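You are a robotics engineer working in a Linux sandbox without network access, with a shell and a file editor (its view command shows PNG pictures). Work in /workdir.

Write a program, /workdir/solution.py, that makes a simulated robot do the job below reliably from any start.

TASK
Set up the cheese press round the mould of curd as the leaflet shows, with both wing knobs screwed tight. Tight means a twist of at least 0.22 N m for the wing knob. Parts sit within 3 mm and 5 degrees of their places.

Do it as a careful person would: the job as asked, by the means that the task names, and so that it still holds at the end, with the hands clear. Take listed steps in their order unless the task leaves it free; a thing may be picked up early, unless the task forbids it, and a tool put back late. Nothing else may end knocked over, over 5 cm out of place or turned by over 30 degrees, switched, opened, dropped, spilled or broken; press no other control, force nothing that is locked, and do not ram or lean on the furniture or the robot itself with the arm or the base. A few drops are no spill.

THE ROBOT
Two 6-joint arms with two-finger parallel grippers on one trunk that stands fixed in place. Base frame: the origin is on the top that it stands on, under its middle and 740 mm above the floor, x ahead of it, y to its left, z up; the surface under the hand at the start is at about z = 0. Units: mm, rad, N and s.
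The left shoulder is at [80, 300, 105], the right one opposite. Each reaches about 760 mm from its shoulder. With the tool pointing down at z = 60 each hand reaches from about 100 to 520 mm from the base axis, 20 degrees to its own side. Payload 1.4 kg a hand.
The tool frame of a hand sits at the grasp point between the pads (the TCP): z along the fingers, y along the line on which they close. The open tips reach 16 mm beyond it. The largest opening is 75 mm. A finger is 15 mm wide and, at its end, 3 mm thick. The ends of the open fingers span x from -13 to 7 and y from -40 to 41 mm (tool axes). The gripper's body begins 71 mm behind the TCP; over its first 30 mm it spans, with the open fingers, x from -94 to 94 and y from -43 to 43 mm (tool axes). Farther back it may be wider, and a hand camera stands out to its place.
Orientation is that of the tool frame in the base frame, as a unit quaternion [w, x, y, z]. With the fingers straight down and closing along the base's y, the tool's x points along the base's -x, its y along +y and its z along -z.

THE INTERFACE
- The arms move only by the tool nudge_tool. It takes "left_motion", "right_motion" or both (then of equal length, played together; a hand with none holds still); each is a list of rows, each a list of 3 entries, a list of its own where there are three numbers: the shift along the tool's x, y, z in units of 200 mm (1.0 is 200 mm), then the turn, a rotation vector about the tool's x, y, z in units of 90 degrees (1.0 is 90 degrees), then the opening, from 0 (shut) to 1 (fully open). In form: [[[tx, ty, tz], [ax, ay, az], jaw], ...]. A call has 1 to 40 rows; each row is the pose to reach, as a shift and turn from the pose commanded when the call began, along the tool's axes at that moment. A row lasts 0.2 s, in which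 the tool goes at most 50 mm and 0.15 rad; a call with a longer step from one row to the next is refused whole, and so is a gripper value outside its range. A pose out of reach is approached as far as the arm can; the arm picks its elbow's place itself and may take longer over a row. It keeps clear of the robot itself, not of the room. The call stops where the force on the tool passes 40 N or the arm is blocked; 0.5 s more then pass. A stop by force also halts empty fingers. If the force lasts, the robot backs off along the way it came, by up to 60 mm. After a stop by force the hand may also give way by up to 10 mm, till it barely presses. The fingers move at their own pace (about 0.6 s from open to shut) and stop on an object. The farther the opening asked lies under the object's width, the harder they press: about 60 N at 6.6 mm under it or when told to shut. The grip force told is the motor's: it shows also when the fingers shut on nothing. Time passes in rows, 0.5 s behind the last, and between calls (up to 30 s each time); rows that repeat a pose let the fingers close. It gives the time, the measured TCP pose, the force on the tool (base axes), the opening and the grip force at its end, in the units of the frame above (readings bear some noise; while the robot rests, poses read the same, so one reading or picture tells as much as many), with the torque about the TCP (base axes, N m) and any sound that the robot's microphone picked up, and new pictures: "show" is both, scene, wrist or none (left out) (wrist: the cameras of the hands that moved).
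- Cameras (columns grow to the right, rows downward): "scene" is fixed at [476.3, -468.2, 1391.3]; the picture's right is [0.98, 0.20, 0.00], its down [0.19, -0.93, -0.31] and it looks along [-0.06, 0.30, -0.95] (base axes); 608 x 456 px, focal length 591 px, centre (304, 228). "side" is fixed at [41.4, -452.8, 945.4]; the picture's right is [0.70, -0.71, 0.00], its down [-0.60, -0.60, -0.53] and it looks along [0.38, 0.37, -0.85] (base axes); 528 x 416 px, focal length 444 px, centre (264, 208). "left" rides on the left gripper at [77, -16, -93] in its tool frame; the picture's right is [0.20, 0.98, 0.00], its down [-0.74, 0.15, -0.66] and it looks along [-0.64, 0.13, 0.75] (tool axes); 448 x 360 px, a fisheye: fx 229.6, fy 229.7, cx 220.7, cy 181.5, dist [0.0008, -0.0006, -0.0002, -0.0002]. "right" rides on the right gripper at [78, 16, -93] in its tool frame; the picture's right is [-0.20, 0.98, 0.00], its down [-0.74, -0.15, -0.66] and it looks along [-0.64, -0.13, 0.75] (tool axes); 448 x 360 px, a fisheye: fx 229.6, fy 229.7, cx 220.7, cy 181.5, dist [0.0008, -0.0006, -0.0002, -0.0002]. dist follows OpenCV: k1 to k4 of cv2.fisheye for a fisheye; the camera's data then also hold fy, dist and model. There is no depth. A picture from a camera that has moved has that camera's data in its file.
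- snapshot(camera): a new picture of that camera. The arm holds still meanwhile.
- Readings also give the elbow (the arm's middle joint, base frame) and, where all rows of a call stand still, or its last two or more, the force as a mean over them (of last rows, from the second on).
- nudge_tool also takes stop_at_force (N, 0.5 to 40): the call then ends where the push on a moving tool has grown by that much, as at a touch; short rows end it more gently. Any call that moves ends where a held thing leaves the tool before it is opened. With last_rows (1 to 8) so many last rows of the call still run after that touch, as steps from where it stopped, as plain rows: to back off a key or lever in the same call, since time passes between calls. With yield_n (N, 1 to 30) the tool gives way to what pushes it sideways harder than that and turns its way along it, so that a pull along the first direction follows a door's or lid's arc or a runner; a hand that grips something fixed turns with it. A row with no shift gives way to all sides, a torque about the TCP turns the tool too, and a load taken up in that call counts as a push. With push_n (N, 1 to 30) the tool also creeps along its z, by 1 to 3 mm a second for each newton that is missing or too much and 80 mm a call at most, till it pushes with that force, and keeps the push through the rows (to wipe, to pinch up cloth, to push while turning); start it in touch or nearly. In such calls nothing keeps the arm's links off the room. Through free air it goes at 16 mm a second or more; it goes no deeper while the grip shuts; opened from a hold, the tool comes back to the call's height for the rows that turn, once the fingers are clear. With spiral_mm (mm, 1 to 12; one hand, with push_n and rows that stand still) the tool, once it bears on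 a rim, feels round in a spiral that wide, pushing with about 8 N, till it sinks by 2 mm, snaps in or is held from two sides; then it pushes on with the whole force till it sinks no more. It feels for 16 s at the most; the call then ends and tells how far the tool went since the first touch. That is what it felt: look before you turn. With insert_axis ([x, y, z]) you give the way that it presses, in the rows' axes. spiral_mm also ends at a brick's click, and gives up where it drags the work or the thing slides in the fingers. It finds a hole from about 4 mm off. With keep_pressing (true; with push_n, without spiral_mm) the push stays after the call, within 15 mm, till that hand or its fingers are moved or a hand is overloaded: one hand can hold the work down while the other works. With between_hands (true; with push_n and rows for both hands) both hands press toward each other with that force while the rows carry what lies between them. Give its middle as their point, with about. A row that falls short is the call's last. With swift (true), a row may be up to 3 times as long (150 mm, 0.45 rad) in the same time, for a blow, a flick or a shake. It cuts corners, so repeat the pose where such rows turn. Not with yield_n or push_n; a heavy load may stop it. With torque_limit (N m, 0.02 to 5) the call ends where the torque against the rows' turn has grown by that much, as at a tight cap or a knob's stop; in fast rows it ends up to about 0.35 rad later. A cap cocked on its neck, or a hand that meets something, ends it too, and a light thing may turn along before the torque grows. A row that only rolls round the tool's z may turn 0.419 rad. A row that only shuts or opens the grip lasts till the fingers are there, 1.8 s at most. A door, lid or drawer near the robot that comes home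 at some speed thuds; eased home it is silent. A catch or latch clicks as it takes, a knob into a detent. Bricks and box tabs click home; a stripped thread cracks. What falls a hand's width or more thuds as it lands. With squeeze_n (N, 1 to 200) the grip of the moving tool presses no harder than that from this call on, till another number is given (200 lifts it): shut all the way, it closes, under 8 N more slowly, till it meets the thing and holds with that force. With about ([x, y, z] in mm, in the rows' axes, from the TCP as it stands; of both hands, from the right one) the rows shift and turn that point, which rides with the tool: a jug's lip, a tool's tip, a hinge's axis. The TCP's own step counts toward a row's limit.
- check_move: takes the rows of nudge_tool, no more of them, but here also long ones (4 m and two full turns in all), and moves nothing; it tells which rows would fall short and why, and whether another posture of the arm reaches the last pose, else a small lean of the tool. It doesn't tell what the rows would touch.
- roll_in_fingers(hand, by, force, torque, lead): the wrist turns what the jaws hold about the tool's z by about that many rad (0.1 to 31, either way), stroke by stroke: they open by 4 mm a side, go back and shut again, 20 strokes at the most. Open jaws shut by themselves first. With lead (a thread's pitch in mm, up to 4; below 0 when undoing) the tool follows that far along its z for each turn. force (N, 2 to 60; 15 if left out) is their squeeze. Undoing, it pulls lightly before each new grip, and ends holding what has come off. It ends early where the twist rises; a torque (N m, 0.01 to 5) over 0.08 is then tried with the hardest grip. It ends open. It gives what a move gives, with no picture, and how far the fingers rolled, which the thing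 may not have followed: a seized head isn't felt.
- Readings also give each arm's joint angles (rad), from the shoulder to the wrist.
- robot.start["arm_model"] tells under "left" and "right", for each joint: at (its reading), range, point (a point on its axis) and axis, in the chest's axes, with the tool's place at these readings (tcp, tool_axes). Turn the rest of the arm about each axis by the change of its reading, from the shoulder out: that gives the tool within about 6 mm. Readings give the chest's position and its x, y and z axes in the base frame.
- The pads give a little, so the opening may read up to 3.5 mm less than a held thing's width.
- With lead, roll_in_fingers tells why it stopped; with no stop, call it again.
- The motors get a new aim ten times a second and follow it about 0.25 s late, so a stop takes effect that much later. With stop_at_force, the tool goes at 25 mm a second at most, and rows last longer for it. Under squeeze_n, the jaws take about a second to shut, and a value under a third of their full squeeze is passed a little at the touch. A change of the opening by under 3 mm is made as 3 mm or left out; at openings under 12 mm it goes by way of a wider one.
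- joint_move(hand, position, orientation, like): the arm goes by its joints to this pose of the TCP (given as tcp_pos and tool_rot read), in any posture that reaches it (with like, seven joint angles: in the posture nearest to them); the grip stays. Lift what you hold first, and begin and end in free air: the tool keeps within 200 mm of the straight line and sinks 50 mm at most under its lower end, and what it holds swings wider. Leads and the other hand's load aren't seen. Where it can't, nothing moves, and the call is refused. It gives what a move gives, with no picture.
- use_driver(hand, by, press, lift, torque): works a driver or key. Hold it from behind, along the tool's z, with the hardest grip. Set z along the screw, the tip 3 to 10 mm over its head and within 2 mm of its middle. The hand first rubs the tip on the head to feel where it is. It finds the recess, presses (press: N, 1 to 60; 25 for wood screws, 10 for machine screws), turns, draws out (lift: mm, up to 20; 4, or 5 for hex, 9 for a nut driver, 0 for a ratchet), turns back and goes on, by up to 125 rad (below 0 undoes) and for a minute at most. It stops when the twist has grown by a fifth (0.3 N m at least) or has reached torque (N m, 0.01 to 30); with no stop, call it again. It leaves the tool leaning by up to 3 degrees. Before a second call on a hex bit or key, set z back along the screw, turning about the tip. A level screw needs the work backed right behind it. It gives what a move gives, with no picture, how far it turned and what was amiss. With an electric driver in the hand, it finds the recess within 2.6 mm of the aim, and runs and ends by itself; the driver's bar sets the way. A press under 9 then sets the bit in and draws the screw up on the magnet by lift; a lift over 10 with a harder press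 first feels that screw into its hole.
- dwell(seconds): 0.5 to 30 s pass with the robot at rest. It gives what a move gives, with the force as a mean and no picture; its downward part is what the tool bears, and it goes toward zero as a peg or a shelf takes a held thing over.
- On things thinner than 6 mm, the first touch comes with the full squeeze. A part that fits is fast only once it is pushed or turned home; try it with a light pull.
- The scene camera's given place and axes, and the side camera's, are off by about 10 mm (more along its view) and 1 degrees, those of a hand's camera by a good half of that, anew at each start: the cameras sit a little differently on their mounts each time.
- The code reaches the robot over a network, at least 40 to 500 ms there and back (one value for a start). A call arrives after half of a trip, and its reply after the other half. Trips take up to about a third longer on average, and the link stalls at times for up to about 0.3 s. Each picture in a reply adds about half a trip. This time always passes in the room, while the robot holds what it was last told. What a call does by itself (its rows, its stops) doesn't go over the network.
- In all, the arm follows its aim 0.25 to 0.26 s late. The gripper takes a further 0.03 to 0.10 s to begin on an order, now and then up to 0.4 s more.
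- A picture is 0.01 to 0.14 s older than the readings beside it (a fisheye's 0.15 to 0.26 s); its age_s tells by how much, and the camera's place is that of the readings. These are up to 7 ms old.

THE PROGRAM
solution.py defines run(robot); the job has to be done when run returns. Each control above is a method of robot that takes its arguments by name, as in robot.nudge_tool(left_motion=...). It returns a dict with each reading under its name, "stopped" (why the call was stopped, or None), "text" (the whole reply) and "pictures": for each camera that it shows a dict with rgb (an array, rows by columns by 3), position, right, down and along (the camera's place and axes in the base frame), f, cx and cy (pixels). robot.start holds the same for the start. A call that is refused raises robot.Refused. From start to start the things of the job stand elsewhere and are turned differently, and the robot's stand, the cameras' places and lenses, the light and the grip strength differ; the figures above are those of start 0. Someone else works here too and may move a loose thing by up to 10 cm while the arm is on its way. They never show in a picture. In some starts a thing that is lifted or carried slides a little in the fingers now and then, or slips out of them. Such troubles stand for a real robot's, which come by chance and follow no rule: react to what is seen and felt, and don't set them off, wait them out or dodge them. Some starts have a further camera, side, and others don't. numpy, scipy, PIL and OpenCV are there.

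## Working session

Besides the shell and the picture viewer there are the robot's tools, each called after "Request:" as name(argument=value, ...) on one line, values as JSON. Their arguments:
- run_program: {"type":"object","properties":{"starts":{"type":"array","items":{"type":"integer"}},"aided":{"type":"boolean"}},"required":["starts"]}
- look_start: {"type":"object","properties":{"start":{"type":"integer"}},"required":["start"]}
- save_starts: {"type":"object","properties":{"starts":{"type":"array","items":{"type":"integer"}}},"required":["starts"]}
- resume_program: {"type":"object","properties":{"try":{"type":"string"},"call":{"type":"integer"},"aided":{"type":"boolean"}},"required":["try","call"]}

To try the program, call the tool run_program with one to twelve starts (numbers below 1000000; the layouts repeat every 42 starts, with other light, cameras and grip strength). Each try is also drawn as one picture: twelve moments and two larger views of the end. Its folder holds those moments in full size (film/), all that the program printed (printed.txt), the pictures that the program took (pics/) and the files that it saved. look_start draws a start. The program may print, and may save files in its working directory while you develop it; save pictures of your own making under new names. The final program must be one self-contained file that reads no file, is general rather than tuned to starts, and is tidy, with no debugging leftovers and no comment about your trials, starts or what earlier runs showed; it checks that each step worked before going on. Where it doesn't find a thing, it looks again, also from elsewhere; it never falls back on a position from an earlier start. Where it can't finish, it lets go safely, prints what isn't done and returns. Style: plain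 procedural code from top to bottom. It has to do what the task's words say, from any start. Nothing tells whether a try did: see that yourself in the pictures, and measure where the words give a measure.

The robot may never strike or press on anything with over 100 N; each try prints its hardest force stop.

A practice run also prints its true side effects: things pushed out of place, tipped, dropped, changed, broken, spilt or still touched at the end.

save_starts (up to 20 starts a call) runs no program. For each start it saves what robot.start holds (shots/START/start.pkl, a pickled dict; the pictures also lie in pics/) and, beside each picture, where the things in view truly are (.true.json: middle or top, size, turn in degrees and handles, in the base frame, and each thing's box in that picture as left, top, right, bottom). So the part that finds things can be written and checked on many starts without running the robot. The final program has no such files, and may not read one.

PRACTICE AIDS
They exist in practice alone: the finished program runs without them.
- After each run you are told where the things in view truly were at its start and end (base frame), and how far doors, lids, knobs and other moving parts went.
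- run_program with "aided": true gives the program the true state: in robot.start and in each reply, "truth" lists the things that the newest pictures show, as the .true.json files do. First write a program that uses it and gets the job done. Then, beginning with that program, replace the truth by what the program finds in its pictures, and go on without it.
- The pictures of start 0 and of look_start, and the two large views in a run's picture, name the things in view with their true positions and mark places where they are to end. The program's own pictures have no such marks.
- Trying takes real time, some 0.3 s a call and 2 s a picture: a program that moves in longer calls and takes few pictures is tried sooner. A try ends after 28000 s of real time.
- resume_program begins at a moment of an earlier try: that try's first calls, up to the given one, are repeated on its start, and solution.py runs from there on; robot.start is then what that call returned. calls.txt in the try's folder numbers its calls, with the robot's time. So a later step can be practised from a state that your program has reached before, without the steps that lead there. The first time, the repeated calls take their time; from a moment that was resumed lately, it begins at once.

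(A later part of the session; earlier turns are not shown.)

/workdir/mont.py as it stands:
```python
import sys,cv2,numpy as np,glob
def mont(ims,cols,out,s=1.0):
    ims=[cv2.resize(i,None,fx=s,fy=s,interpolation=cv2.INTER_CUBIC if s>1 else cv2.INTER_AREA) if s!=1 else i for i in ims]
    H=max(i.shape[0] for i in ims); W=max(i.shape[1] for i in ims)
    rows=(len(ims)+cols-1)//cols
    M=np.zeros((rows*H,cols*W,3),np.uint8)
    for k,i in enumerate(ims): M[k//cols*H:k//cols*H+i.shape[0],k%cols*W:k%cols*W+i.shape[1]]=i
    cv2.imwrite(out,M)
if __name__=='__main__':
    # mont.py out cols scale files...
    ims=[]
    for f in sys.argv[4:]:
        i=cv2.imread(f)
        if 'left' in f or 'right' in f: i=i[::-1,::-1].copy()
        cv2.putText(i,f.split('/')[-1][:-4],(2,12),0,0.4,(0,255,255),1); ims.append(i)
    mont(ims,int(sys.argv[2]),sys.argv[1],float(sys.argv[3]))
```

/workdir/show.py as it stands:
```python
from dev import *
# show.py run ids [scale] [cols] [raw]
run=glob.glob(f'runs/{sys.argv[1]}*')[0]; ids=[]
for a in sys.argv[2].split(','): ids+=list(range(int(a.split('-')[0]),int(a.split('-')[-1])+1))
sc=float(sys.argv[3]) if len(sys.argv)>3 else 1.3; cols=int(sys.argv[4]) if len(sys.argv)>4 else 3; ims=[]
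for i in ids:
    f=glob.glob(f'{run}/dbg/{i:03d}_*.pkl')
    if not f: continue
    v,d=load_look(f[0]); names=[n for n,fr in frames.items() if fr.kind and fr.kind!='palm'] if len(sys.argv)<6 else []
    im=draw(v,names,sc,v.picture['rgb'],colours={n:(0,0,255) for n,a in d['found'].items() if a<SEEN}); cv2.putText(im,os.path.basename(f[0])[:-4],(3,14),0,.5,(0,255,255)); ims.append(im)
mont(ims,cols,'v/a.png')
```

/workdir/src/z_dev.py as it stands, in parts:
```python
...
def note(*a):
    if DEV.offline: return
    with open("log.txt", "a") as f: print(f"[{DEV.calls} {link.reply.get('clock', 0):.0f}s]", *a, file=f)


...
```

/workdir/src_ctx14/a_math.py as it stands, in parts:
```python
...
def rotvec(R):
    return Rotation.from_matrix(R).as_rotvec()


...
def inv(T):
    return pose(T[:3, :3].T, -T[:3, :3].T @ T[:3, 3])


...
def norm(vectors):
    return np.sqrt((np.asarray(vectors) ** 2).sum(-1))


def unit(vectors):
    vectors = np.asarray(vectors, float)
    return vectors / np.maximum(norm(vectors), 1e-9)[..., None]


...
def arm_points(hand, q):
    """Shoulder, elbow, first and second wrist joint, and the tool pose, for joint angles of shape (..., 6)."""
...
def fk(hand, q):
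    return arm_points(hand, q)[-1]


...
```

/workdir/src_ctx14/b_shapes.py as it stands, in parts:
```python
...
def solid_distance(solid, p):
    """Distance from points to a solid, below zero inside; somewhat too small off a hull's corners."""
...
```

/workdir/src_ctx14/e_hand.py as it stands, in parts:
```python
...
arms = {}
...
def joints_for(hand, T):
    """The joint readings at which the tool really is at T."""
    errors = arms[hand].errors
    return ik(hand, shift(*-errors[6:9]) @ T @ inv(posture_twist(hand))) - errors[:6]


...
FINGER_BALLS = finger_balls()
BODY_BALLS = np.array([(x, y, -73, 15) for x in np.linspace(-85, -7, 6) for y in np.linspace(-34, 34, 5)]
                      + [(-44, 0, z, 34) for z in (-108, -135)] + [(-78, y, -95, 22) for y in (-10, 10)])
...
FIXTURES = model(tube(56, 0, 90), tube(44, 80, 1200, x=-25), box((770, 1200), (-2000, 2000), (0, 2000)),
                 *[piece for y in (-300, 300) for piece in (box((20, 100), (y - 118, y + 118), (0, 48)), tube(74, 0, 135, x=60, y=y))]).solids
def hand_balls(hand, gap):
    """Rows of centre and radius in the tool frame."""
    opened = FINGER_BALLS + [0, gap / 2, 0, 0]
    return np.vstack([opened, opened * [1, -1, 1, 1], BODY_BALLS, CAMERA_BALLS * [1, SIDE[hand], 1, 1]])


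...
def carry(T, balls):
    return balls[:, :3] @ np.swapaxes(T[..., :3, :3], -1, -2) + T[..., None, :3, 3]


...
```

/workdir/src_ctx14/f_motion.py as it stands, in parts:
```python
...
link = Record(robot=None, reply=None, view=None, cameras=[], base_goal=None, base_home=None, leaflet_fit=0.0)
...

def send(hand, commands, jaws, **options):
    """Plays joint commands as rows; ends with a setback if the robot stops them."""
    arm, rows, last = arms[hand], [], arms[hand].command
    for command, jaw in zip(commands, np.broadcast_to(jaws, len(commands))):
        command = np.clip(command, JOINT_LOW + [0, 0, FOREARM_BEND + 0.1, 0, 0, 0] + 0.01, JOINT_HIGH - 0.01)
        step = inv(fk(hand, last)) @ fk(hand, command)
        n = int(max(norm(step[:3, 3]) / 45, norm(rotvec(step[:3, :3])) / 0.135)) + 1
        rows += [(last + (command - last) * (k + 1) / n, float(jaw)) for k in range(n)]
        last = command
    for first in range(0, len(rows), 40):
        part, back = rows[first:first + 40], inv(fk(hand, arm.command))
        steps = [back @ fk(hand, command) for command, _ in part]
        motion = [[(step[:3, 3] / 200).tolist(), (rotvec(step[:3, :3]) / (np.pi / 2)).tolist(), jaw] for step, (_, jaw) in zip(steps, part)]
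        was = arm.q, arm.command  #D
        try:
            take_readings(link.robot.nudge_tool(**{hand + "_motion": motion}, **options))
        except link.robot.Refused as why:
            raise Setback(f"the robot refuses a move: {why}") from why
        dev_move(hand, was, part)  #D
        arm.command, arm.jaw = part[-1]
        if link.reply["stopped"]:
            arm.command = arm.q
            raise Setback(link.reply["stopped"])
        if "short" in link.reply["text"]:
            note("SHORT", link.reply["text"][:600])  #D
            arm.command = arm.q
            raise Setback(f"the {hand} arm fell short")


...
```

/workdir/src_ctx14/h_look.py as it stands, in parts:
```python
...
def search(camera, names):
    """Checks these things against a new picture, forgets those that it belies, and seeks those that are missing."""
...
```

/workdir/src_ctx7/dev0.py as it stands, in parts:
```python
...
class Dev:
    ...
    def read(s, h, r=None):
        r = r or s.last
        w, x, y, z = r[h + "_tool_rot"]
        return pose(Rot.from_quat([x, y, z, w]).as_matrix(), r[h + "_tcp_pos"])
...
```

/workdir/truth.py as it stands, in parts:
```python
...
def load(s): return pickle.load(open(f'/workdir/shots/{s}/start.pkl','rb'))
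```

```bash
cd /workdir && cat > t72.py <<'E'
from dev import *
import re,collections
out=pickle.load(open('runs/057_start90/probe.pkl','rb'))
for hand,gap,qs,text in out:
    m=re.search(r'fall short: row (\d+)',text); k=int(m.group(1))-1 if m else 38
    if not m or k<11: continue
    b=hand_balls(hand,gap); T=fk(hand,qs[k]); P=carry(T,b)
    D=np.array([solid_distance(s,P)-b[:,3] for s in FIXTURES]); i,j=np.unravel_index(D.argmin(),D.shape)
    if D.min()<3: continue
    nf=2*len(FINGER_BALLS); jf=D[3,:nf].argmin()
    cam=P[nf+len(BODY_BALLS)]
    sh,el,*_=arm_points(hand,qs[k]); u=unit(el-sh); t=np.clip((cam-sh)@u,0,264)
    print(hand[0],gap,i,round(D.min()),'finger-plate',round(D[3,jf]),P[jf].round(),'ball z',b[jf,2],'cam',cam.round(),'upper',round(t),round(norm(cam-sh-t*u)),'q',qs[k].round(1))
E
./py t72.py
```

```text
r 60 4 26 finger-plate 29 [  52. -171.   78.] ball z 14.6 cam [  65. -268.  183.] upper 61 50 q [ 1.4 -0.5  2.3  1.2  1.5 -0.1]
r 60 4 23 finger-plate 45 [ -28. -192.   92.] ball z -4.0 cam [  53. -264.  180.] upper 60 51 q [ 2.5 -0.6  2.4  1.2  1.5 -0.4]
r 60 4 19 finger-plate 28 [  63. -193.   77.] ball z 14.6 cam [  96. -289.  179.] upper 61 53 q [ 1.3 -0.6  2.4  1.2  1.5 -0.4]
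r 60 4 17 finger-plate 30 [ 100. -154.   79.] ball z 14.6 cam [  46. -259.  174.] upper 47 57 q [ 1.5 -0.6  2.3  1.1  1.6 -0. ]
r 60 4 7 finger-plate 21 [  -2. -168.   69.] ball z 14.6 cam [  79. -253.  164.] upper 43 60 q [ 2.2 -0.6  2.4  1.2  1.4 -0.6]
r 60 0 8 finger-plate 48 [  93. -123.   85.] ball z -50.0 cam [-21. -97.  52.] upper 0 206 q [ 1.8 -0.2  2.4  0.8  2.4  1.4]
r 60 4 13 finger-plate 25 [  52. -183.   74.] ball z 14.6 cam [  22. -297.  170.] upper 53 52 q [ 1.9 -0.7  2.4  1.2  1.6  0.2]
r 60 4 22 finger-plate 32 [  41. -177.   82.] ball z 14.6 cam [  28. -293.  179.] upper 59 52 q [ 2.  -0.7  2.4  1.2  1.6  0.1]
r 60 4 29 finger-plate 39 [  -5. -186.   89.] ball z 14.6 cam [  54. -286.  186.] upper 67 45 q [ 2.3 -0.7  2.3  1.2  1.5 -0.2]
r 60 3 5 finger-plate 5 [  85. -191.   54.] ball z 14.6 cam [ -32. -233.  140.] upper 0 108 q [ 1.6 -0.7  2.5  1.1  1.8  0.8]
r 60 4 27 finger-plate 39 [  94. -192.   88.] ball z 14.6 cam [  73. -294.  187.] upper 70 44 q [ 1.  -0.7  2.3  1.3  1.5 -0.2]
r 60 3 8 finger-plate 8 [  81. -194.   58.] ball z 14.6 cam [ -31. -231.  152.] upper 9 113 q [ 1.6 -0.6  2.4  1.2  1.8  0.8]
r 60 4 11 finger-plate 25 [  81. -155.   74.] ball z 7.0 cam [  85. -256.  168.] upper 43 56 q [ 1.2 -0.5  2.3  1.1  1.5 -0.2]
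r 60 4 19 finger-plate 22 [  19. -158.   72.] ball z 7.0 cam [  41. -258.  176.] upper 54 53 q [ 2.1 -0.4  2.3  1.2  1.6 -0.2]
r 60 4 27 finger-plate 30 [  14. -189.   80.] ball z 14.6 cam [  63. -275.  184.] upper 64 47 q [ 1.7 -0.6  2.3  1.2  1.5 -0.2]
r 60 4 16 finger-plate 41 [  82. -194.   90.] ball z 14.6 cam [  97. -306.  179.] upper 60 56 q [ 1.1 -0.7  2.4  1.2  1.4 -0.5]
r 0 4 8 finger-plate 20 [ 122. -194.   69.] ball z 14.6 cam [ 110. -306.  165.] upper 47 59 q [ 1.  -0.7  2.4  1.2  1.4 -0.6]
r 0 4 23 finger-plate 37 [   6. -193.   87.] ball z 14.6 cam [  80. -275.  180.] upper 62 52 q [ 2.  -0.7  2.4  1.2  1.5 -0.4]
r 0 4 16 finger-plate 56 [ 159. -204.  103.] ball z -11.0 cam [  94. -284.  173.] upper 48 51 q [ 0.7 -0.6  2.3  1.1  1.5 -0.3]
r 0 4 25 finger-plate 50 [ -31. -207.  100.] ball z 7.0 cam [  38. -296.  182.] upper 61 50 q [ 2.4 -0.7  2.3  1.2  1.6 -0.1]
r 0 1 17 finger-plate 48 [ -21. -124.  104.] ball z -50.0 cam [  93. -111.  113.] upper 0 174 q [ 1.9 -0.3  2.3  1.   1.2 -1.4]
r 0 4 18 finger-plate 33 [ 135. -183.   83.] ball z 7.0 cam [  68. -260.  175.] upper 51 53 q [ 1.  -0.5  2.3  1.1  1.6 -0. ]
r 0 4 28 finger-plate 36 [  11. -189.   86.] ball z 14.6 cam [  60. -281.  185.] upper 66 46 q [ 2.  -0.6  2.3  1.2  1.5 -0.2]
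r 0 4 16 finger-plate 24 [  90. -157.   72.] ball z 11.0 cam [  58. -251.  173.] upper 48 56 q [ 1.4 -0.5  2.3  1.1  1.6 -0.1]
r 0 4 10 finger-plate 35 [ -18. -187.   85.] ball z -4.0 cam [  15. -283.  167.] upper 43 56 q [ 2.2 -0.5  2.4  1.1  1.6  0.1]
r 0 3 8 finger-plate 8 [  92. -178.   58.] ball z 14.6 cam [  42. -256.  168.] upper 48 54 q [ 1.3 -0.5  2.4  1.1  1.6  0.1]
r 0 4 30 finger-plate 35 [  80. -178.   85.] ball z 14.6 cam [  63. -278.  187.] upper 67 47 q [ 1.4 -0.6  2.3  1.2  1.5 -0.1]
r 0 4 15 finger-plate 26 [  22. -178.   75.] ball z 14.6 cam [  86. -263.  172.] upper 51 58 q [ 1.9 -0.6  2.4  1.2  1.5 -0.5]
r 0 4 11 finger-plate 16 [  56. -170.   65.] ball z 14.6 cam [  28. -268.  168.] upper 46 55 q [ 1.6 -0.6  2.4  1.1  1.6  0.1]
r 0 4 27 finger-plate 42 [ -24. -215.   92.] ball z 2.0 cam [  57. -273.  184.] upper 66 48 q [ 2.4 -0.6  2.3  1.2  1.5 -0.3]
l 60 3 3 finger-plate 3 [  11. -214.   59.] ball z -38.0 cam [  67. -108.   30.] upper 145 368 q [ 1.6  0.6  1.6  0.3  0.8 -0.7]
l 60 3 7 finger-plate 7 [  33. -198.   56.] ball z 14.6 cam [137. -89.  64.] upper 148 349 q [ 1.4  0.5  1.6  0.7  0.7 -1.1]
l 60 3 5 finger-plate 5 [  74. -189.   55.] ball z 14.6 cam [ 45. -60. 110.] upper 154 303 q [1.5 0.5 1.5 0.6 1.7 0.2]
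l 60 3 8 finger-plate 8 [  61. -192.   58.] ball z 14.6 cam [-45. -87.  84.] upper 147 353 q [1.7 0.5 1.6 0.4 2.  0.5]
l 60 4 6 finger-plate 8 [  87. -202.   58.] ball z 14.6 cam [  8. -92. 105.] upper 174 333 q [1.6 0.5 1.5 0.6 2.  0.6]
l 60 3 4 finger-plate 4 [ 115. -213.   62.] ball z -50.0 cam [  49. -132.   34.] upper 171 382 q [1.5 0.6 1.6 0.4 2.2 0.7]
l 60 3 9 finger-plate 9 [  83. -202.   58.] ball z 14.6 cam [149. -67.  73.] upper 117 339 q [ 1.4  0.4  1.7  0.4  0.9 -0.8]
l 60 3 9 finger-plate 9 [  65. -192.   58.] ball z 14.6 cam [126. -64.  83.] upper 122 329 q [ 1.4  0.4  1.7  0.3  1.2 -0.4]
l 60 3 7 finger-plate 7 [  78. -201.   56.] ball z 14.6 cam [ -52. -140.   65.] upper 224 375 q [1.8 0.6 1.3 1.  2.5 1.3]
l 60 3 6 finger-plate 6 [  44. -206.   56.] ball z 14.6 cam [ -75. -126.   69.] upper 205 376 q [1.8 0.6 1.4 0.8 2.4 1.2]
l 60 3 6 finger-plate 6 [  71. -189.   55.] ball z 14.6 cam [122. -47.  69.] upper 73 326 q [ 1.4  0.3  1.9  0.3  1.  -0.6]
l 60 3 8 finger-plate 8 [  10. -211.   56.] ball z 7.0 cam [-102. -106.   75.] upper 217 358 q [1.8 0.6 1.4 0.5 2.  0.6]
l 60 3 21 finger-plate 21 [  19. -199.   70.] ball z 14.6 cam [-107. -118.   92.] upper 231 364 q [1.9 0.6 1.3 0.6 2.2 0.8]
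l 0 3 9 finger-plate 9 [  13. -171.   59.] ball z 14.6 cam [-82. -62.  89.] upper 131 345 q [1.8 0.4 1.7 0.5 2.1 0.7]
l 0 3 9 finger-plate 9 [  35. -196.   58.] ball z 14.6 cam [-51. -80.  69.] upper 107 363 q [1.8 0.4 1.8 0.2 2.1 0.5]
l 0 3 7 finger-plate 7 [  44. -199.   56.] ball z 14.6 cam [ 63. -60.  91.] upper 124 317 q [ 1.6  0.4  1.7  0.4  1.4 -0.2]
l 0 3 3 finger-plate 3 [  47. -189.   53.] ball z 14.6 cam [ 95. -59.  96.] upper 142 310 q [ 1.5  0.5  1.6  0.5  1.2 -0.4]
l 0 3 6 finger-plate 6 [  32. -201.   55.] ball z 14.6 cam [-69. -99.  69.] upper 148 373 q [1.8 0.5 1.6 0.4 2.2 0.7]
l 0 3 7 finger-plate 7 [  24. -209.   56.] ball z 14.6 cam [ 64. -72.  79.] upper 118 332 q [ 1.6  0.4  1.7  0.2  1.3 -0.3]
l 0 3 8 finger-plate 8 [  34. -202.   57.] ball z 14.6 cam [ 99. -74.  76.] upper 119 337 q [ 1.5  0.4  1.7  0.3  1.1 -0.5]
l 0 3 7 finger-plate 7 [ 117. -198.   55.] ball z -50.0 cam [  36. -146.   14.] upper 171 401 q [1.6 0.6 1.6 0.2 2.3 0.7]
l 0 3 8 finger-plate 8 [  79. -195.   57.] ball z 14.6 cam [136. -67.  91.] upper 146 324 q [ 1.4  0.5  1.6  0.5  1.1 -0.6]
l 0 4 16 finger-plate 45 [ -31. -235.   96.] ball z -28.0 cam [ -80. -132.   70.] upper 207 382 q [1.8 0.6 1.5 0.1 1.9 0.3]
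```

```bash
cd /workdir && cat > t73.py <<'E'
from dev import *
import re,collections
from scipy.optimize import differential_evolution
out=pickle.load(open('runs/057_start90/probe.pkl','rb'))
S=[]
for hand,gap,qs,text in out:
    m=re.search(r'fall short: row (\d+)',text); k=int(m.group(1))-1 if m else 38
    if k<11: continue
    for kk,short in ([(k,1),(k-1,0)] if m else [(k,0),(k-8,0)]):
        b=hand_balls(hand,gap); T=fk(hand,qs[kk]); P=carry(T,b)
        sh,el,*_=arm_points(hand,qs[kk]); u=unit(el-sh); t=np.clip((P-sh)@u,0,264); up=norm(P-sh-t[:,None]*u)-b[:,3]
        S.append((P,b[:,3],up.min(),short))
P=np.array([s[0] for s in S]); r=S[0][1]; up=np.array([s[2] for s in S]); y=np.array([s[3] for s in S])
def boxd(lo,hi):
    d=np.maximum(np.array(lo)-P,P-np.array(hi)); return (norm(np.maximum(d,0))+np.minimum(d.max(-1),0)-r).min(1)
def tubed(x,yy,R,top):
    d=np.stack([np.hypot(P[...,0]-x,P[...,1]-yy)-R,P[...,2]-top],-1); return (norm(np.maximum(d,0))+np.minimum(d.max(-1),0)-r).min(1)
def parts(p):
    x0,x1,ye,top,R,ft,U,pr,pt,pr2,mg=p
    return np.array([boxd((x0,-500,-50),(x1,ye,top))-mg,tubed(60,-300,R,ft),up-U,tubed(0,0,pr,pt),tubed(-25,0,pr2,1200)])
def loss(p):
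    d=parts(p).min(0); return np.minimum(np.where(y,np.maximum(d+0.5,0),np.maximum(0.5-d,0)),8).sum()
res=differential_evolution(loss,[(0,50),(70,120),(-215,-170),(30,70),(40,90),(60,160),(20,50),(30,70),(20,120),(20,70),(0,12)],seed=1,maxiter=70,popsize=10,tol=1e-4,polish=False)
print(res.x.round(1),res.fun); D=parts(res.x); d=D.min(0)
print('short',sorted((round(a),int(b)) for a,b in zip(d[y==1],D.argmin(0)[y==1]) if a>1)); print('ok',sorted((round(a),int(b)) for a,b in zip(d[y==0],D.argmin(0)[y==0]) if a<-1))
print(collections.Counter(D.argmin(0)[y==1]))
E
time ./py t73.py
```

```text
[  30.2   81.6 -195.9   50.6   40.9  148.3   30.1   41.8   32.8   59.3    6.4] 310.98242169685386
short [(1, 0), (1, 0), (1, 0), (1, 0), (1, 0), (1, 2), (1, 2), (2, 1), (2, 1), (2, 1), (2, 4), (2, 4), (3, 1), (3, 1), (3, 4), (3, 4), (3, 4), (3, 4), (4, 1), (4, 1), (4, 2), (4, 4), (4, 4), (5, 0), (5, 0), (5, 0), (5, 4), (6, 0), (6, 0), (6, 0), (6, 2), (6, 4), (8, 1), (8, 2), (12, 0), (13, 2), (14, 0), (14, 2), (16, 4), (17, 0), (44, 1)]
ok [(-12, 0), (-9, 0), (-6, 0), (-6, 2), (-5, 0), (-5, 1), (-5, 2), (-5, 2), (-4, 0), (-4, 2), (-3, 0), (-3, 2), (-3, 2), (-2, 0), (-2, 0), (-2, 0), (-2, 0), (-2, 0), (-1, 0), (-1, 0), (-1, 0), (-1, 1)]
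Counter({np.int64(0): 51, np.int64(1): 21, np.int64(2): 20, np.int64(4): 13})
real	6m3.297s
user	5m2.318s
sys	1m0.099s
```

```bash
cd /workdir && ./py show.py 054_start90 48,63,78,50 1.3 2 raw; ls runs/054_start90/dbg | sed -n 45,52p
```

```text
045_left.pkl
046_left.pkl
047_left.pkl
048_right.pkl
049_scene.pkl
050_side.pkl
051_scene.pkl
052_scene.pkl
```

View /workdir/v/a.png

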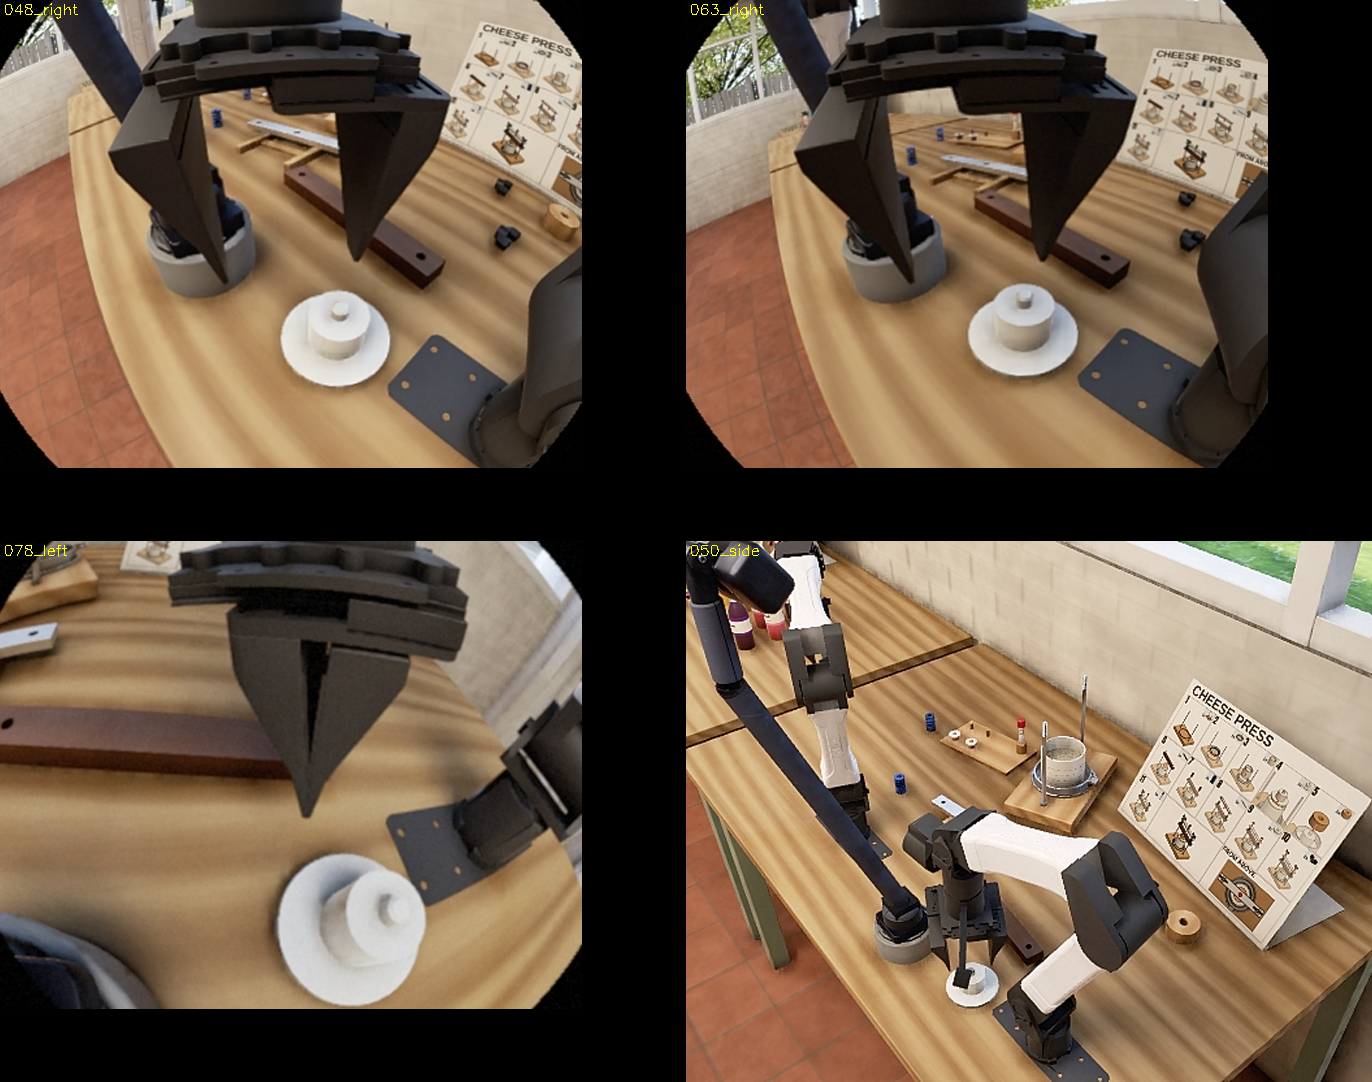

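```bash
cd /workdir && rm probe.py && head -12 src/a_math.py && python3 - <<'E'
def sub(f,a,b,n=1):
    p=f'/workdir/src/{f}.py'; s=open(p).read(); assert s.count(a)>=1,(f,a); assert n!=1 or s.count(a)==1,(f,a,s.count(a)); open(p,'w').write(s.replace(a,b))
sub('f_motion','''def send(hand, commands, jaws, **options):''','''def motion(hand, rows):
    """Rows of joint command and opening in the form that the robot takes."""
    steps = inv(fk(hand, arms[hand].command)) @ fk(hand, np.array([command for command, _ in rows]))
    return {hand + "_motion": [[(step[:3, 3] / 200).tolist(), (rotvec(step[:3, :3]) / (np.pi / 2)).tolist(), float(jaw)]
                               for step, (_, jaw) in zip(steps, rows)]}


def would_reach(hand, poses, opening):
    """Asks the robot whether its own body leaves the tool room for these poses."""
    qs = joints_for(hand, poses)
    rows = [(q, min(opening / 75, 1)) for q in [*np.linspace(arms[hand].command, qs[0], 13)[1:], *qs[1:]]]
    try:
        short = re.search(r"fall short: row ([\\d, ]+)", link.robot.check_move(**motion(hand, rows))["text"])
    except link.robot.Refused:
        return True
    note("would reach", hand, poses[-2, :3, 2], poses[-2, :3, 0], short and short.group(1))  #D
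    return not short or int(short.group(1).split(",")[-1]) < 12


def send(hand, commands, jaws, **options):''')
sub('f_motion','''(last + (command - last) * (k + 1) / n, float(jaw))''','''(last + (command - last) * (k + 1) / n, jaw)''')
sub('f_motion','''        part, back = rows[first:first + 40], inv(fk(hand, arm.command))
        steps = [back @ fk(hand, command) for command, _ in part]
        motion = [[(step[:3, 3] / 200).tolist(), (rotvec(step[:3, :3]) / (np.pi / 2)).tolist(), jaw] for step, (_, jaw) in zip(steps, part)]
''','''        part = rows[first:first + 40]
''')
sub('f_motion','''nudge_tool(**{hand + "_motion": motion}, **options)''','''nudge_tool(**motion(hand, part), **options)''')
sub('f_motion','''link.reply["text"][:600])''','''[l for l in link.reply["text"].split("\\n") if "short" in l], len(part))''')
E
grep -n "OFF AIM" runs/054_start133/log.txt | head; W=200 ./lg 054_start133 '= fit knob 1' | head -60
```

```text
"""Sets up the cheese press: dish, mould, follower, block, wooden bar, springs, metal bar, washers, knobs and pin.

Every part has a small solid model. One Kalman filter holds the poses of the parts, the cameras and both hands, and is
corrected by fitting the models' edges to the pictures. The same models serve to choose grasps and collision-free paths.
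Lengths are in mm and angles in rad.
"""
import itertools
from types import SimpleNamespace as Record

import cv2
import numpy as np
from scipy.ndimage import maximum_filter1d, minimum_filter1d
283:[367 587s] OFF AIM [ 3.07 -0.24  2.33 -1.9  -0.39  2.19] [0.0, -0.2, 1.1] [-0.03, 0.04, 0.02]
394:[500 811s] OFF AIM [-2.12 -1.53  0.25 -0.23 -0.86 -0.12] [0.4, 1.4, -2.5] [-0.02, -0.06, 0.03]
420:[522 902s] OFF AIM [  3.98   3.2    1.4   -2.78 -10.87  -4.39] [7.2, 12.5, 13.1] [-1.33, 0.72, 0.32]
422:[524 905s] OFF AIM [ 3.32  5.46  2.13 -4.25 -7.85 -3.05] [5.0, 10.3, 18.2] [-1.79, 0.39, 0.06]
424:[526 908s] OFF AIM [  3.21   5.2    1.16  -8.41 -12.84  -5.42] [5.0, 14.7, 20.3] [-1.77, 0.57, 0.33]
426:[529 924s] OFF AIM [-1.58  8.13  4.63 -5.46 11.93  2.71] [-8.2, -15.1, 28.4] [1.04, -0.94, -0.05]
428:[531 933s] OFF AIM [ 2.02  6.61  0.81 -2.6  -8.22 -5.44] [5.2, -13.3, 16.0] [1.94, 0.28, -0.51]
429:[533 936s] OFF AIM [-0.41  4.04  1.93  2.26 -4.44 -0.99] [-3.0, -6.6, 13.7] [1.17, -0.86, -0.05]
430:[536 954s] OFF AIM [ 1.95 -0.08 -0.83  0.59 -0.27  1.3 ] [1.5, 0.6, 0.6] [0.01, 0.04, 0.01]
451:[560 1050s] OFF AIM [ 0.09  1.46 -2.33  1.32 -0.34  0.28] [-4.8, 1.3, -1.3] [-0.02, -0.04, 0.02]
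[405 ===== fit knob 1 checkpoint 405 cpu 71 wall 960 MB 322
[405 plan knob 1 right cost 7.26 tilt 105 [ 0. 12.03 15.73] [[ -0.71 0.71 0. ]
 -83.2 9.17]]
[415 closed knob 1 47 [-0.55 0.11 0.05]
[418 SETBACK stopped in row 10 (right hand): the held thing left the tool; the commanded pose is now the measured one 
[419 look 130 scene 10 {'base': 0.67, 'knob 1': 0.13}
[420 look 131 side 10 {'base': 0.63, 'knob 1': 0.13}
[424 search scene unsure ['knob 1'] missing []
[425 search side unsure ['knob 1'] missing []
[426 search left unsure ['knob 1'] missing []
[427 look 138 right 3 {'knob 1': 0.38}
[427 search right unsure ['knob 1'] missing []
[429 search scene unsure ['knob 1'] missing []
[430 search side unsure ['knob 1'] missing []
[433 look 144 right 4 {'knob 1': 0.24}
[433 forgot knob 1 0.24 0.82 1
[433 search right unsure ['knob 1'] missing []
[433 plan knob 1 right cost 2.29 tilt 90 [ -0. -11.95 15.11] None
[436 SETBACK the knob 1 has moved 
[437 look 147 scene 9 {'base': 0.68}
[438 look 148 side 9 {'base': 0.61}
[439 search scene unsure [] missing []
[440 search side unsure ['knob 1'] missing []
[441 search left unsure ['knob 1'] missing []
[442 search right unsure [] missing []
[444 search scene unsure [] missing []
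[445 search side unsure [] missing []
[445 plan knob 1 right cost 2.38 tilt 90 [ -0. -11.95 15.11] None
[452 closed knob 1 47.7 [-1.01 -1.71 0.56]
[454 place knob 1 cost 0.5 drop 0
[461 lined up 1 3.1 [[-0.3, 0.3, 7.6]]
[461 belief - truth [ 1. 1. -3.]
[465 lined up 1 0.7 [[-0.8, 0.2, 3.7]]
[465 belief - truth [ 1. 0. -0.]
[468 sunk [[-0.9, 1.3, 0.8]] [-1.3, -0.4, 2]
[469 sunk [[-1.2, 1.3, -0.1]] [-0.7, -0.7, 3.7]
[473 SETBACK stopped in row 5 (right hand): the arm was blocked; the commanded pose is now the measured one 
[474 look 167 scene 10 {'base': 0.68}
[475 look 168 side 9 {'base': 0.58}
[478 LAG [-11.58 16.2 5.6 44.67 12.06 -4.38] clock: 766.4 left_tcp_pos: [131.7, 521.8, 260.9] left_tool_rot: [0.215, -0.513, 0.816, 0.157] left_contact_force: [0.3, -0.2, 0.8] left_torque: [0.04, 0.03
[478 SETBACK stopped in row 37 (right hand): the arm was blocked; the commanded pose is now the measured one 
[479 lined up anew 1 2 of 8
[479 look 170 scene 10 {'base': 0.09, 'metal_bar': 0.13, 'wooden_bar': 0.19, 'washer 1': 0.08, 'block': 0, 'mould': 0.07, 'dish': 0.03}
[480 look 171 side 6 {'base': 0.3}
[482 lined up anew 2 2 of 6
[482 look 172 right 7 {'base': 0.04, 'metal_bar': 0.12, 'spring 1': 0.07, 'board': 0.15, 'knob 1': 0.39}
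[483 lined up anew 2 2 of 7
[483 look 173 right 8 {'base': 0.06, 'metal_bar': 0.1, 'block': 0.13, 'spring 1': 0.1, 'board': 0.14, 'knob 1': 0.36}
[484 LAG [-14.78 28.93 -1.45 32.5 33.87 -4.83] clock: 775.9 left_tcp_pos: [131.7, 522, 260.9] left_tool_rot: [0.215, -0.513, 0.816, 0.157] left_contact_force: [-0.6, 0.4, 0.7] left_torque: [0.02, 0.01
[484 SETBACK stopped in row 15 (right hand): the force on the tool passed its limit at 46 N (the readings are from after the stop); the commanded pose is now the measured one 
[485 lined up anew 2 2 of 8
[485 look 174 scene 10 {'base': 0.18, 'metal_bar': 0.11, 'wooden_bar': 0.21, 'washer 1': 0.02, 'block': 0.08, 'mould': 0.07, 'dish': 0.12}
[486 look 175 side 8 {'base': 0.24, 'metal_bar': 0.27, 'rest': 0.1}
[488 lined up anew 2 0 of 8
[488 look 176 right 10 {'base': 0.05, 'metal_bar': 0.12, 'wooden_bar': 0.19, 'washer 2': 0.06, 'mould': 0.2, 'block': 0.06, 'spring 1': 0.07, 'knob 1': 0.26}
[489 lined up anew 1 1 of 8
[489 look 177 right 10 {'base': 0.06, 'metal_bar': 0.11, 'wooden_bar': 0.17, 'spring 2': 0.05, 'washer 2': 0.05, 'mould': 0.16, 'block': 0.09, 'spring 1': 0.08, 'knob 1': 0.33}
[490 LAG [-7.11 30.18 8. 10.98 38.28 -6.54] clock: 785.8 left_tcp_pos: [131.6, 521.9, 260.9] left_tool_rot: [0.215, -0.513, 0.816, 0.157] left_contact_force: [-0.4, 0, -0.2] left_torque: [-0.01, 0.02,
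[490 SETBACK stopped in row 13 (right hand): the force on the tool passed its limit at 54 N (the readings are from after the stop); the commanded pose is now the measured one 
[491 lined up anew 1 1 of 8
```

```bash
cd /workdir && sed -n 1,263p src/g_rest.py
```

```text
# ---------------------------------------------------------------- how the things may lie

ROUND = ("mould", "follower", "block", "spring", "washer", "pin")
TWO_ENDED = ("base", "wooden_bar", "metal_bar")
LEVELS = dict(wooden_bar=(0, 14), metal_bar=(14, 0), spring=(0, 9.7, 30), washer=(20, 9.7, 0, 30), pin=(9.7, 0, 30), knob=(0, 9.7, 30))
STOPOVER_SUPPORT = dict(wooden_bar="block", spring="wooden_bar", metal_bar="wooden_bar")


def kind_of(name):
    return name.split()[0]


def resting(kind, R):
    """The pose of a part that lies on the top turned so, with its middle over the origin."""
    shape = MODELS[kind]
    return pose(R, (*-(R @ shape.middle)[:2] * (abs(R[2, 2]) < 0.9), -(shape.corners @ R[2]).min()))


RESTING = {kind: [resting(kind, np.eye(3))] for kind in MODELS}
for lying in ("spring", "pin", "knob"):
    RESTING[lying].append(resting(lying, rx(np.pi / 2)))


def middle_of(name):
    return apply(world(name), MODELS[kind_of(name)].middle)


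def foot_height(name):
    return apply(world(name), MODELS[kind_of(name)].corners)[:, 2].min()


def spins(name):
    """Whether a thing looks the same however it is turned round the upright."""
    return kind_of(name) in ROUND and abs(world(name)[2, 2]) > 0.9


# ---------------------------------------------------------------- finding things anywhere in a picture
# Each way that a thing may lie gives a stencil of level edges and coloured spots, which is slid and turned over a plan of the top.

WOOD, WHITE = (0.28, -0.12, -0.06, 0.2, 0.14, 0.07), (0.63, -0.68, -0.27, 0.27, 0.13, 0.06)
COLOURS = dict(  # brightness, red over blue and red over green, in logarithms and against the top's; then their spreads
    top=(0, 0, 0, 0.25, 0.11, 0.055), base=WOOD, board=WOOD, block=WOOD, follower=WHITE, metal_bar=WHITE, washer=WHITE,
    dish=(0.3, -0.72, -0.28, 0.4, 0.2, 0.08), mould=(0.3, -0.53, -0.22, 0.4, 0.15, 0.06), leaflet=(0.47, -0.52, -0.21, 0.25, 0.1, 0.05),
    pin=(-0.36, 0.42, 0.76, 0.35, 0.4, 0.3), spring=(-0.2, -1.5, -0.6, 0.35, 0.4, 0.25), knob=(-1.05, -0.6, -0.2, 0.35, 0.3, 0.13))
LIKELY = dict(base=0.4, board=0.33, pin=0.35, block=0.52, washer=0.55, metal_bar=0.55)


def plan_of(view):
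    """A grid over the part of the top that a view shows well, and the picture's colours against the top's."""
    if view.plan is None:
        camera, low, high, cell = world(view.camera), np.array([-30.0, -760]), np.array([760.0, 760]), 3.0
        if view.fisheye:
            middle = (camera[:3, 3] + 0.55 * camera[2, 3] * camera[:3, 2])[:2]
            low, high, cell = np.maximum(low, middle - 380), np.minimum(high, middle + 380), 2.2
        grid = np.stack(np.meshgrid(*(np.arange(a, max(b, a + 9), cell) for a, b in zip(low, high)), [0.0], indexing="ij"), -1)[:, :, 0]
        logs = np.log(np.maximum(view.rgb, 0) + 8)
        colours = np.dstack([logs.mean(2), logs[..., 0] - logs[..., 2], logs[..., 0] - logs[..., 1]])
        pixels = project(view, apply(inv(camera), grid[::6, ::6]))
        top = colours[tuple(pixels[in_picture(view, pixels)].astype(int).T[::-1])]
        top = top[(np.abs(top[:, 1:] - (0.72, 0.3)) < (0.3, 0.13)).all(1)]
        view.plan = Record(grid=grid.astype(np.float32), cell=cell, back=inv(camera).astype(np.float32), layers={},
                           colours=colours - (np.median(top, 0) if len(top) > 50 else (4.68, 0.72, 0.3)))
    return view.plan


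def colour_map(view, kind):
    """For each pixel the chance that it has the colour of a kind of thing. The wooden bar is told by its redder hue."""
    plan = plan_of(view)
    if kind not in plan.layers:
        if kind == "wooden_bar":
            chance = expit((plan.colours @ (0.029, -0.374, 1) - 0.035) / 0.008) * expit((plan.colours[..., 1] + 0.65) / 0.05)
        else:
            mine, top = (np.exp(-0.5 * norm((plan.colours - COLOURS[k][:3]) / COLOURS[k][3:]) ** 2) for k in (kind, "top"))
            chance = mine / (mine + top + 0.03)
        plan.layers[kind] = chance.astype(np.float32)
    return plan.layers[kind]


def plan_layer(view, level, feature):
    """How much the plan, raised to a height, shows of a kind's colour or of edges in one of twelve headings."""
    plan = plan_of(view)
    if level not in plan.layers:
        local = apply(plan.back, plan.grid + np.float32([0, 0, level]))
        pixels = project(view, local).astype(np.float32)
        slopes = [np.gradient(pixels, axis=axis) for axis in (0, 1)]
        plan.layers[level] = np.where(in_picture(view, pixels)[..., None] & (local[..., 2:] > 0), pixels, -9), slopes
    if (level, feature) not in plan.layers:
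        pixels, (along_x, along_y) = plan.layers[level]
        if feature in MODELS:
            layer = cv2.remap(colour_map(view, feature), pixels, None, cv2.INTER_LINEAR)
        else:
            tangent = along_x * np.float32(np.cos(feature * np.pi / 12)) + along_y * np.float32(np.sin(feature * np.pi / 12))
            layer = cv2.dilate(map_values(view, pixels, tangent[..., ::-1] * np.float32([1, -1])), np.ones((2, 2)))
        plan.layers[level, feature] = np.pad(np.clip(60 * layer, -100, 100).astype(np.int8), 120)
    return plan.layers[level, feature]


def coloured_solids(kind):
    return MODELS[kind].solids[dict(base=slice(0, 1), dish=slice(0, 2), pin=slice(1, 2)).get(kind, slice(None))]


def upper_spots(kind, T):
    """Points spread over the coloured upper side of a thing that lies at the pose T."""
    solids = coloured_solids(kind)
    corners = apply(T, np.vstack([solid.corners for solid in solids]))
    low, high = corners.min(0), corners.max(0)
    axes = [np.linspace(a, b, 12)[1:-1] for a, b in zip(low[:2], high[:2])] + [np.arange(high[2], low[2], -1.5)]
    columns = np.stack(np.meshgrid(*axes, indexing="ij"), -1).reshape(100, -1, 3)
    inside = np.min([solid_distance(solid, apply(inv(T), columns)) for solid in solids], 0) < -1
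    return columns[np.arange(100), inside.argmax(1)][inside.any(1)]


def stencil(kind, T, top):
    """The level edges, as points and headings, and the coloured spots that a thing at the pose T shows from above, up to
    the height `top`."""
    eye = apply(inv(T), 3000 * UP)
    points, directions, weights = model_edges(kind, eye, 1.0, 0)
    keep = (np.abs(directions @ T[2, :3]) < 0.3) & (weights > 0.4) & (points[:, 2] < top)
    for solid in MODELS[kind].solids:
        keep &= length_inside(solid, eye, points) < 1.5
    keep = np.flatnonzero(keep)[np.linspace(0, keep.sum() - 1, 70).astype(int)]
    spots = upper_spots(kind, T)
    spots = spots[spots[:, 2] < top]
    return apply(T, points[keep]), heading((directions[keep] @ T[:3, :3].T).T), spots[np.linspace(0, len(spots) - 1, 25).astype(int)]


def ways_to_lie(kind):
    """The poses in which a kind of thing is sought, the usual one first."""
    ways = [shift(0, 0, level) @ T for T in RESTING[kind] for level in LEVELS.get(kind, (0,))[:3 if kind == "washer" else 1 + kind.endswith("bar")]]
    others = dict(knob=[rx(np.pi)], wooden_bar=[rx(-30 * DEG), rx(30 * DEG)]).get(kind, [])
    ways = (ways[::-1] if kind == "knob" else ways) + [resting(kind, R) for R in others]
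    tops = [world(name)[2, 3] + HEIGHT[name] for name in ("block", "wooden_bar", "metal_bar") if name in things() and frames[name].parent]
    if tops and kind in LEVELS:
        ways += [shift(0, 0, level) @ T for level in (tops[-1], PLATE_TOP)[:2 - kind.endswith("bar")] for T in RESTING[kind]]
    return ways


def sightings(view, kind, top=np.inf):
    """Where a kind of thing may be in a view, the likeliest first, as score, how usual it is to lie so, and pose."""
    plan, found = plan_of(view), []
    rows, columns = plan.grid.shape[:2]
    for way, T in enumerate(ways_to_lie(kind)):
        points, headings, spots = stencil(kind, T, top)
        period = 0 if kind in (*ROUND, "dish") and abs(T[2, 2]) > 0.9 else np.pi if kind in TWO_ENDED or kind == "spring" else 2 * np.pi
        reach = min(norm(points[:, :2]).max(), 120)
        yaws = np.linspace(0, period, int(period * reach / (2.5 * plan.cell)) + 1, endpoint=False)
        if kind == "leaflet":
            yaws = yaws[np.abs(wrap(yaws + np.pi / 2)) < 35 * DEG]
        best, best_yaw = np.full((rows, columns), -999, np.int16), np.zeros((rows, columns))
        for yaw in yaws:
            features = [*np.round((headings + yaw) * 12 / np.pi).astype(int) % 12] + [kind] * len(spots)
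            score = np.zeros((rows, columns), np.int16)
            for (x, y, z), feature in zip(np.vstack([points, spots]) @ rz(yaw).T, features):
                step = 4 if z - T[2, 3] < 90 and kind != "leaflet" else 24
                i, j = round(x / plan.cell) + 120, round(y / plan.cell) + 120
                score += plan_layer(view, step * round(z / step), feature)[i:i + rows, j:j + columns]
            best_yaw[score > best] = yaw
            best = np.maximum(best, score)
        for _ in range(12):
            at = np.unravel_index(best.argmax(), best.shape)
            found.append((best[at] / 60 / len(features), 1 if way == 0 else 0.7 if kind == "pin" else 0.88, shift(*plan.grid[at]) @ pose(rz(best_yaw[at])) @ T))
            best[norm(plan.grid - plan.grid[at]) < min(MODELS[kind].radius, 30)] = -999
    return sorted(found, key=lambda item: -item[0] * item[1] ** 0.5)


def colour_fit(view, name):
    """How well a thing's colour fills its outline and ends there, with wood round it; and how much of it is in sight."""
    kind, T, camera = kind_of(name), world(name), world(view.camera)
    eye, solids, height = camera[:3, 3], coloured_solids(kind), np.median(upper_spots(kind, T)[:, 2])
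    rays = apply(T, np.vstack([solid.corners for solid in solids])) - eye
    if rays[:, 2].max() > -20:
        return 0.0, 0.0
    shadow = eye + rays * (height - eye[2]) / rays[:, 2:]
    pixel = norm(shadow.mean(0) - eye) / view.f
    steps = np.linspace(-1, 1, 48) * (0.6 * np.ptp(shadow, axis=0).max() + 5 * pixel)
    points = np.stack(np.meshgrid(steps, steps, [0.0]), -1).reshape(-1, 3) + (shadow.min(0) + shadow.max(0)) / 2
    floor = apply(inv(T), eye + (points - eye) * eye[2] / (eye[2] - height))
    inside = np.any([length_inside(solid, apply(inv(T), eye), floor) > 0 for solid in solids], 0)
    away = cv2.distanceTransform(np.uint8(~inside).reshape(48, 48), cv2.DIST_L2, 3).ravel() - 2 * pixel / (steps[1] - steps[0])
    pixels = project(view, apply(inv(camera), points))
    clear = in_picture(view, pixels) & ~hidden(eye, points, [name])
    within, around = (tuple(pixels[clear & part].round().astype(int).T[::-1]) for part in (inside, (away > 0.5) & (away < 5)))
    if min(len(within[0]), len(around[0])) < 10:
        return 0.0, 0.0
    own, wood = colour_map(view, kind), np.abs(plan_of(view).colours[around][:, 1:] - (-0.08, -0.03)) < (0.35, 0.16)
    contrast = (own[within].mean() - 0.8 * own[around].mean()) / dict(base=0.4, board=0.4, block=0.4, leaflet=0.4, wooden_bar=0.85).get(kind, 0.7)
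    view.last = (own[within].mean(), own[around].mean(), wood.all(1).mean(), clear[inside].mean())  #D
    woody = 1 if foot_height(name) > 25 else wood.all(1).mean() / (0.3 if kind == "leaflet" else 0.55)
    return min(contrast, 1.1) * min(woody, 1), clear[inside].mean()


def is_free(view, name):
    """Whether a thing stands on something, clear of the robot's feet and of the other things, and isn't its twin seen once more."""
    eye, points = world(view.camera)[:3, 3], upper_spots(kind_of(name), world(name)) - UP
    taken = np.any([solid_distance(solid, points * [1, 1, 0] + 24 * UP) < -8 for solid in FIXTURES], 0)
    under = np.r_[middle_of(name)[:2], foot_height(name) - 3]
    borne = under[2] < 24
    for other in set(things()) - {name, "board" if kind_of(name) in ("washer", "pin") else name}:
        back, twin = inv(world(other)), kind_of(other) == kind_of(name)
        for solid in MODELS[kind_of(other)].solids:
            taken |= length_inside(solid, apply(back, eye), apply(back, 2 * points - eye)) > 0 if twin else solid_distance(solid, apply(back, points)) < 0
            borne |= solid_distance(solid, apply(back, under[None]))[0] < 5
    return borne and taken.mean() < 0.25


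def may_lean(name):
    """Allows for a bar lying aslant, and for a knob on its side having rolled on to a wing tip."""
    turns_of, on_edge = frames[name].block[3:], abs(world(name)[2, 1]) > 0.2
    if name.endswith("bar"):
        belief.cov[turns_of, turns_of] += np.radians([2.0 * on_edge, 1.5, 0]) ** 2
    elif kind_of(name) == "knob":
        belief.cov[turns_of, turns_of] += np.radians([0, 0, 7.0 * on_edge]) ** 2


def suppose(name, T):
    """Takes a thing to lie somewhere near the pose T."""
    put(name, T, (40, 5 if kind_of(name) in LEVELS else 0.3, 0, 0), None, kind_of(name))
    loosen(name, 0, 0, 0, 0 if spins(name) else 0.2)
    if name.endswith("bar"):
        may_lean(name)


def forget(name):
    put(name, np.eye(4), (0, 0, 0, 0))
    frames[name].witnesses.clear()


def try_pose(view, name, T):
    """Pulls a thing from the pose T on to the view's edges, with all else held still, and rates the fit."""
    cov, belief.cov = belief.cov, np.zeros_like(belief.cov)
    suppose(name, T)
    rating = 0.0
    if is_free(view, name) and min(colour_fit(view, name)) > 0.25:
        refine([outline(view, name)])
        colour, in_sight = colour_fit(view, name)
        rating = agreement(outline(view, name)) * colour * min(1, 0.5 + 0.7 * in_sight)
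    belief.cov = cov
    return rating


def discover(view, names):
    """Seeks these missing things all over a view, and takes those that fit well."""
    offers = []
    for kind, name in {kind_of(name): name for name in names}.items():
        tried = 0
        for score, usual, T in sightings(view, kind):
            if score > 0.2 and tried < 14:
                rating = try_pose(view, name, T)
                tried += rating > 0
                offers.append((rating * usual * MODELS[kind].radius ** 0.1, rating, kind, world(name)))
        forget(name)
    view.offers = offers  #D
    for _, rating, kind, T in sorted(offers, key=lambda offer: -offer[0]):
        name = next((name for name in names if kind_of(name) == kind and name not in things()), None)
        if name and rating > 0.8 * LIKELY.get(kind, 0.45):
            if try_pose(view, name, T) > LIKELY.get(kind, 0.45):
                suppose(name, world(name))
                frames[name].witnesses.add(view.witness)
            else:
                forget(name)
    refine([outline(view, name) for name in names if name in things()], reaches=(1.0, 0.8, 0.8))
```

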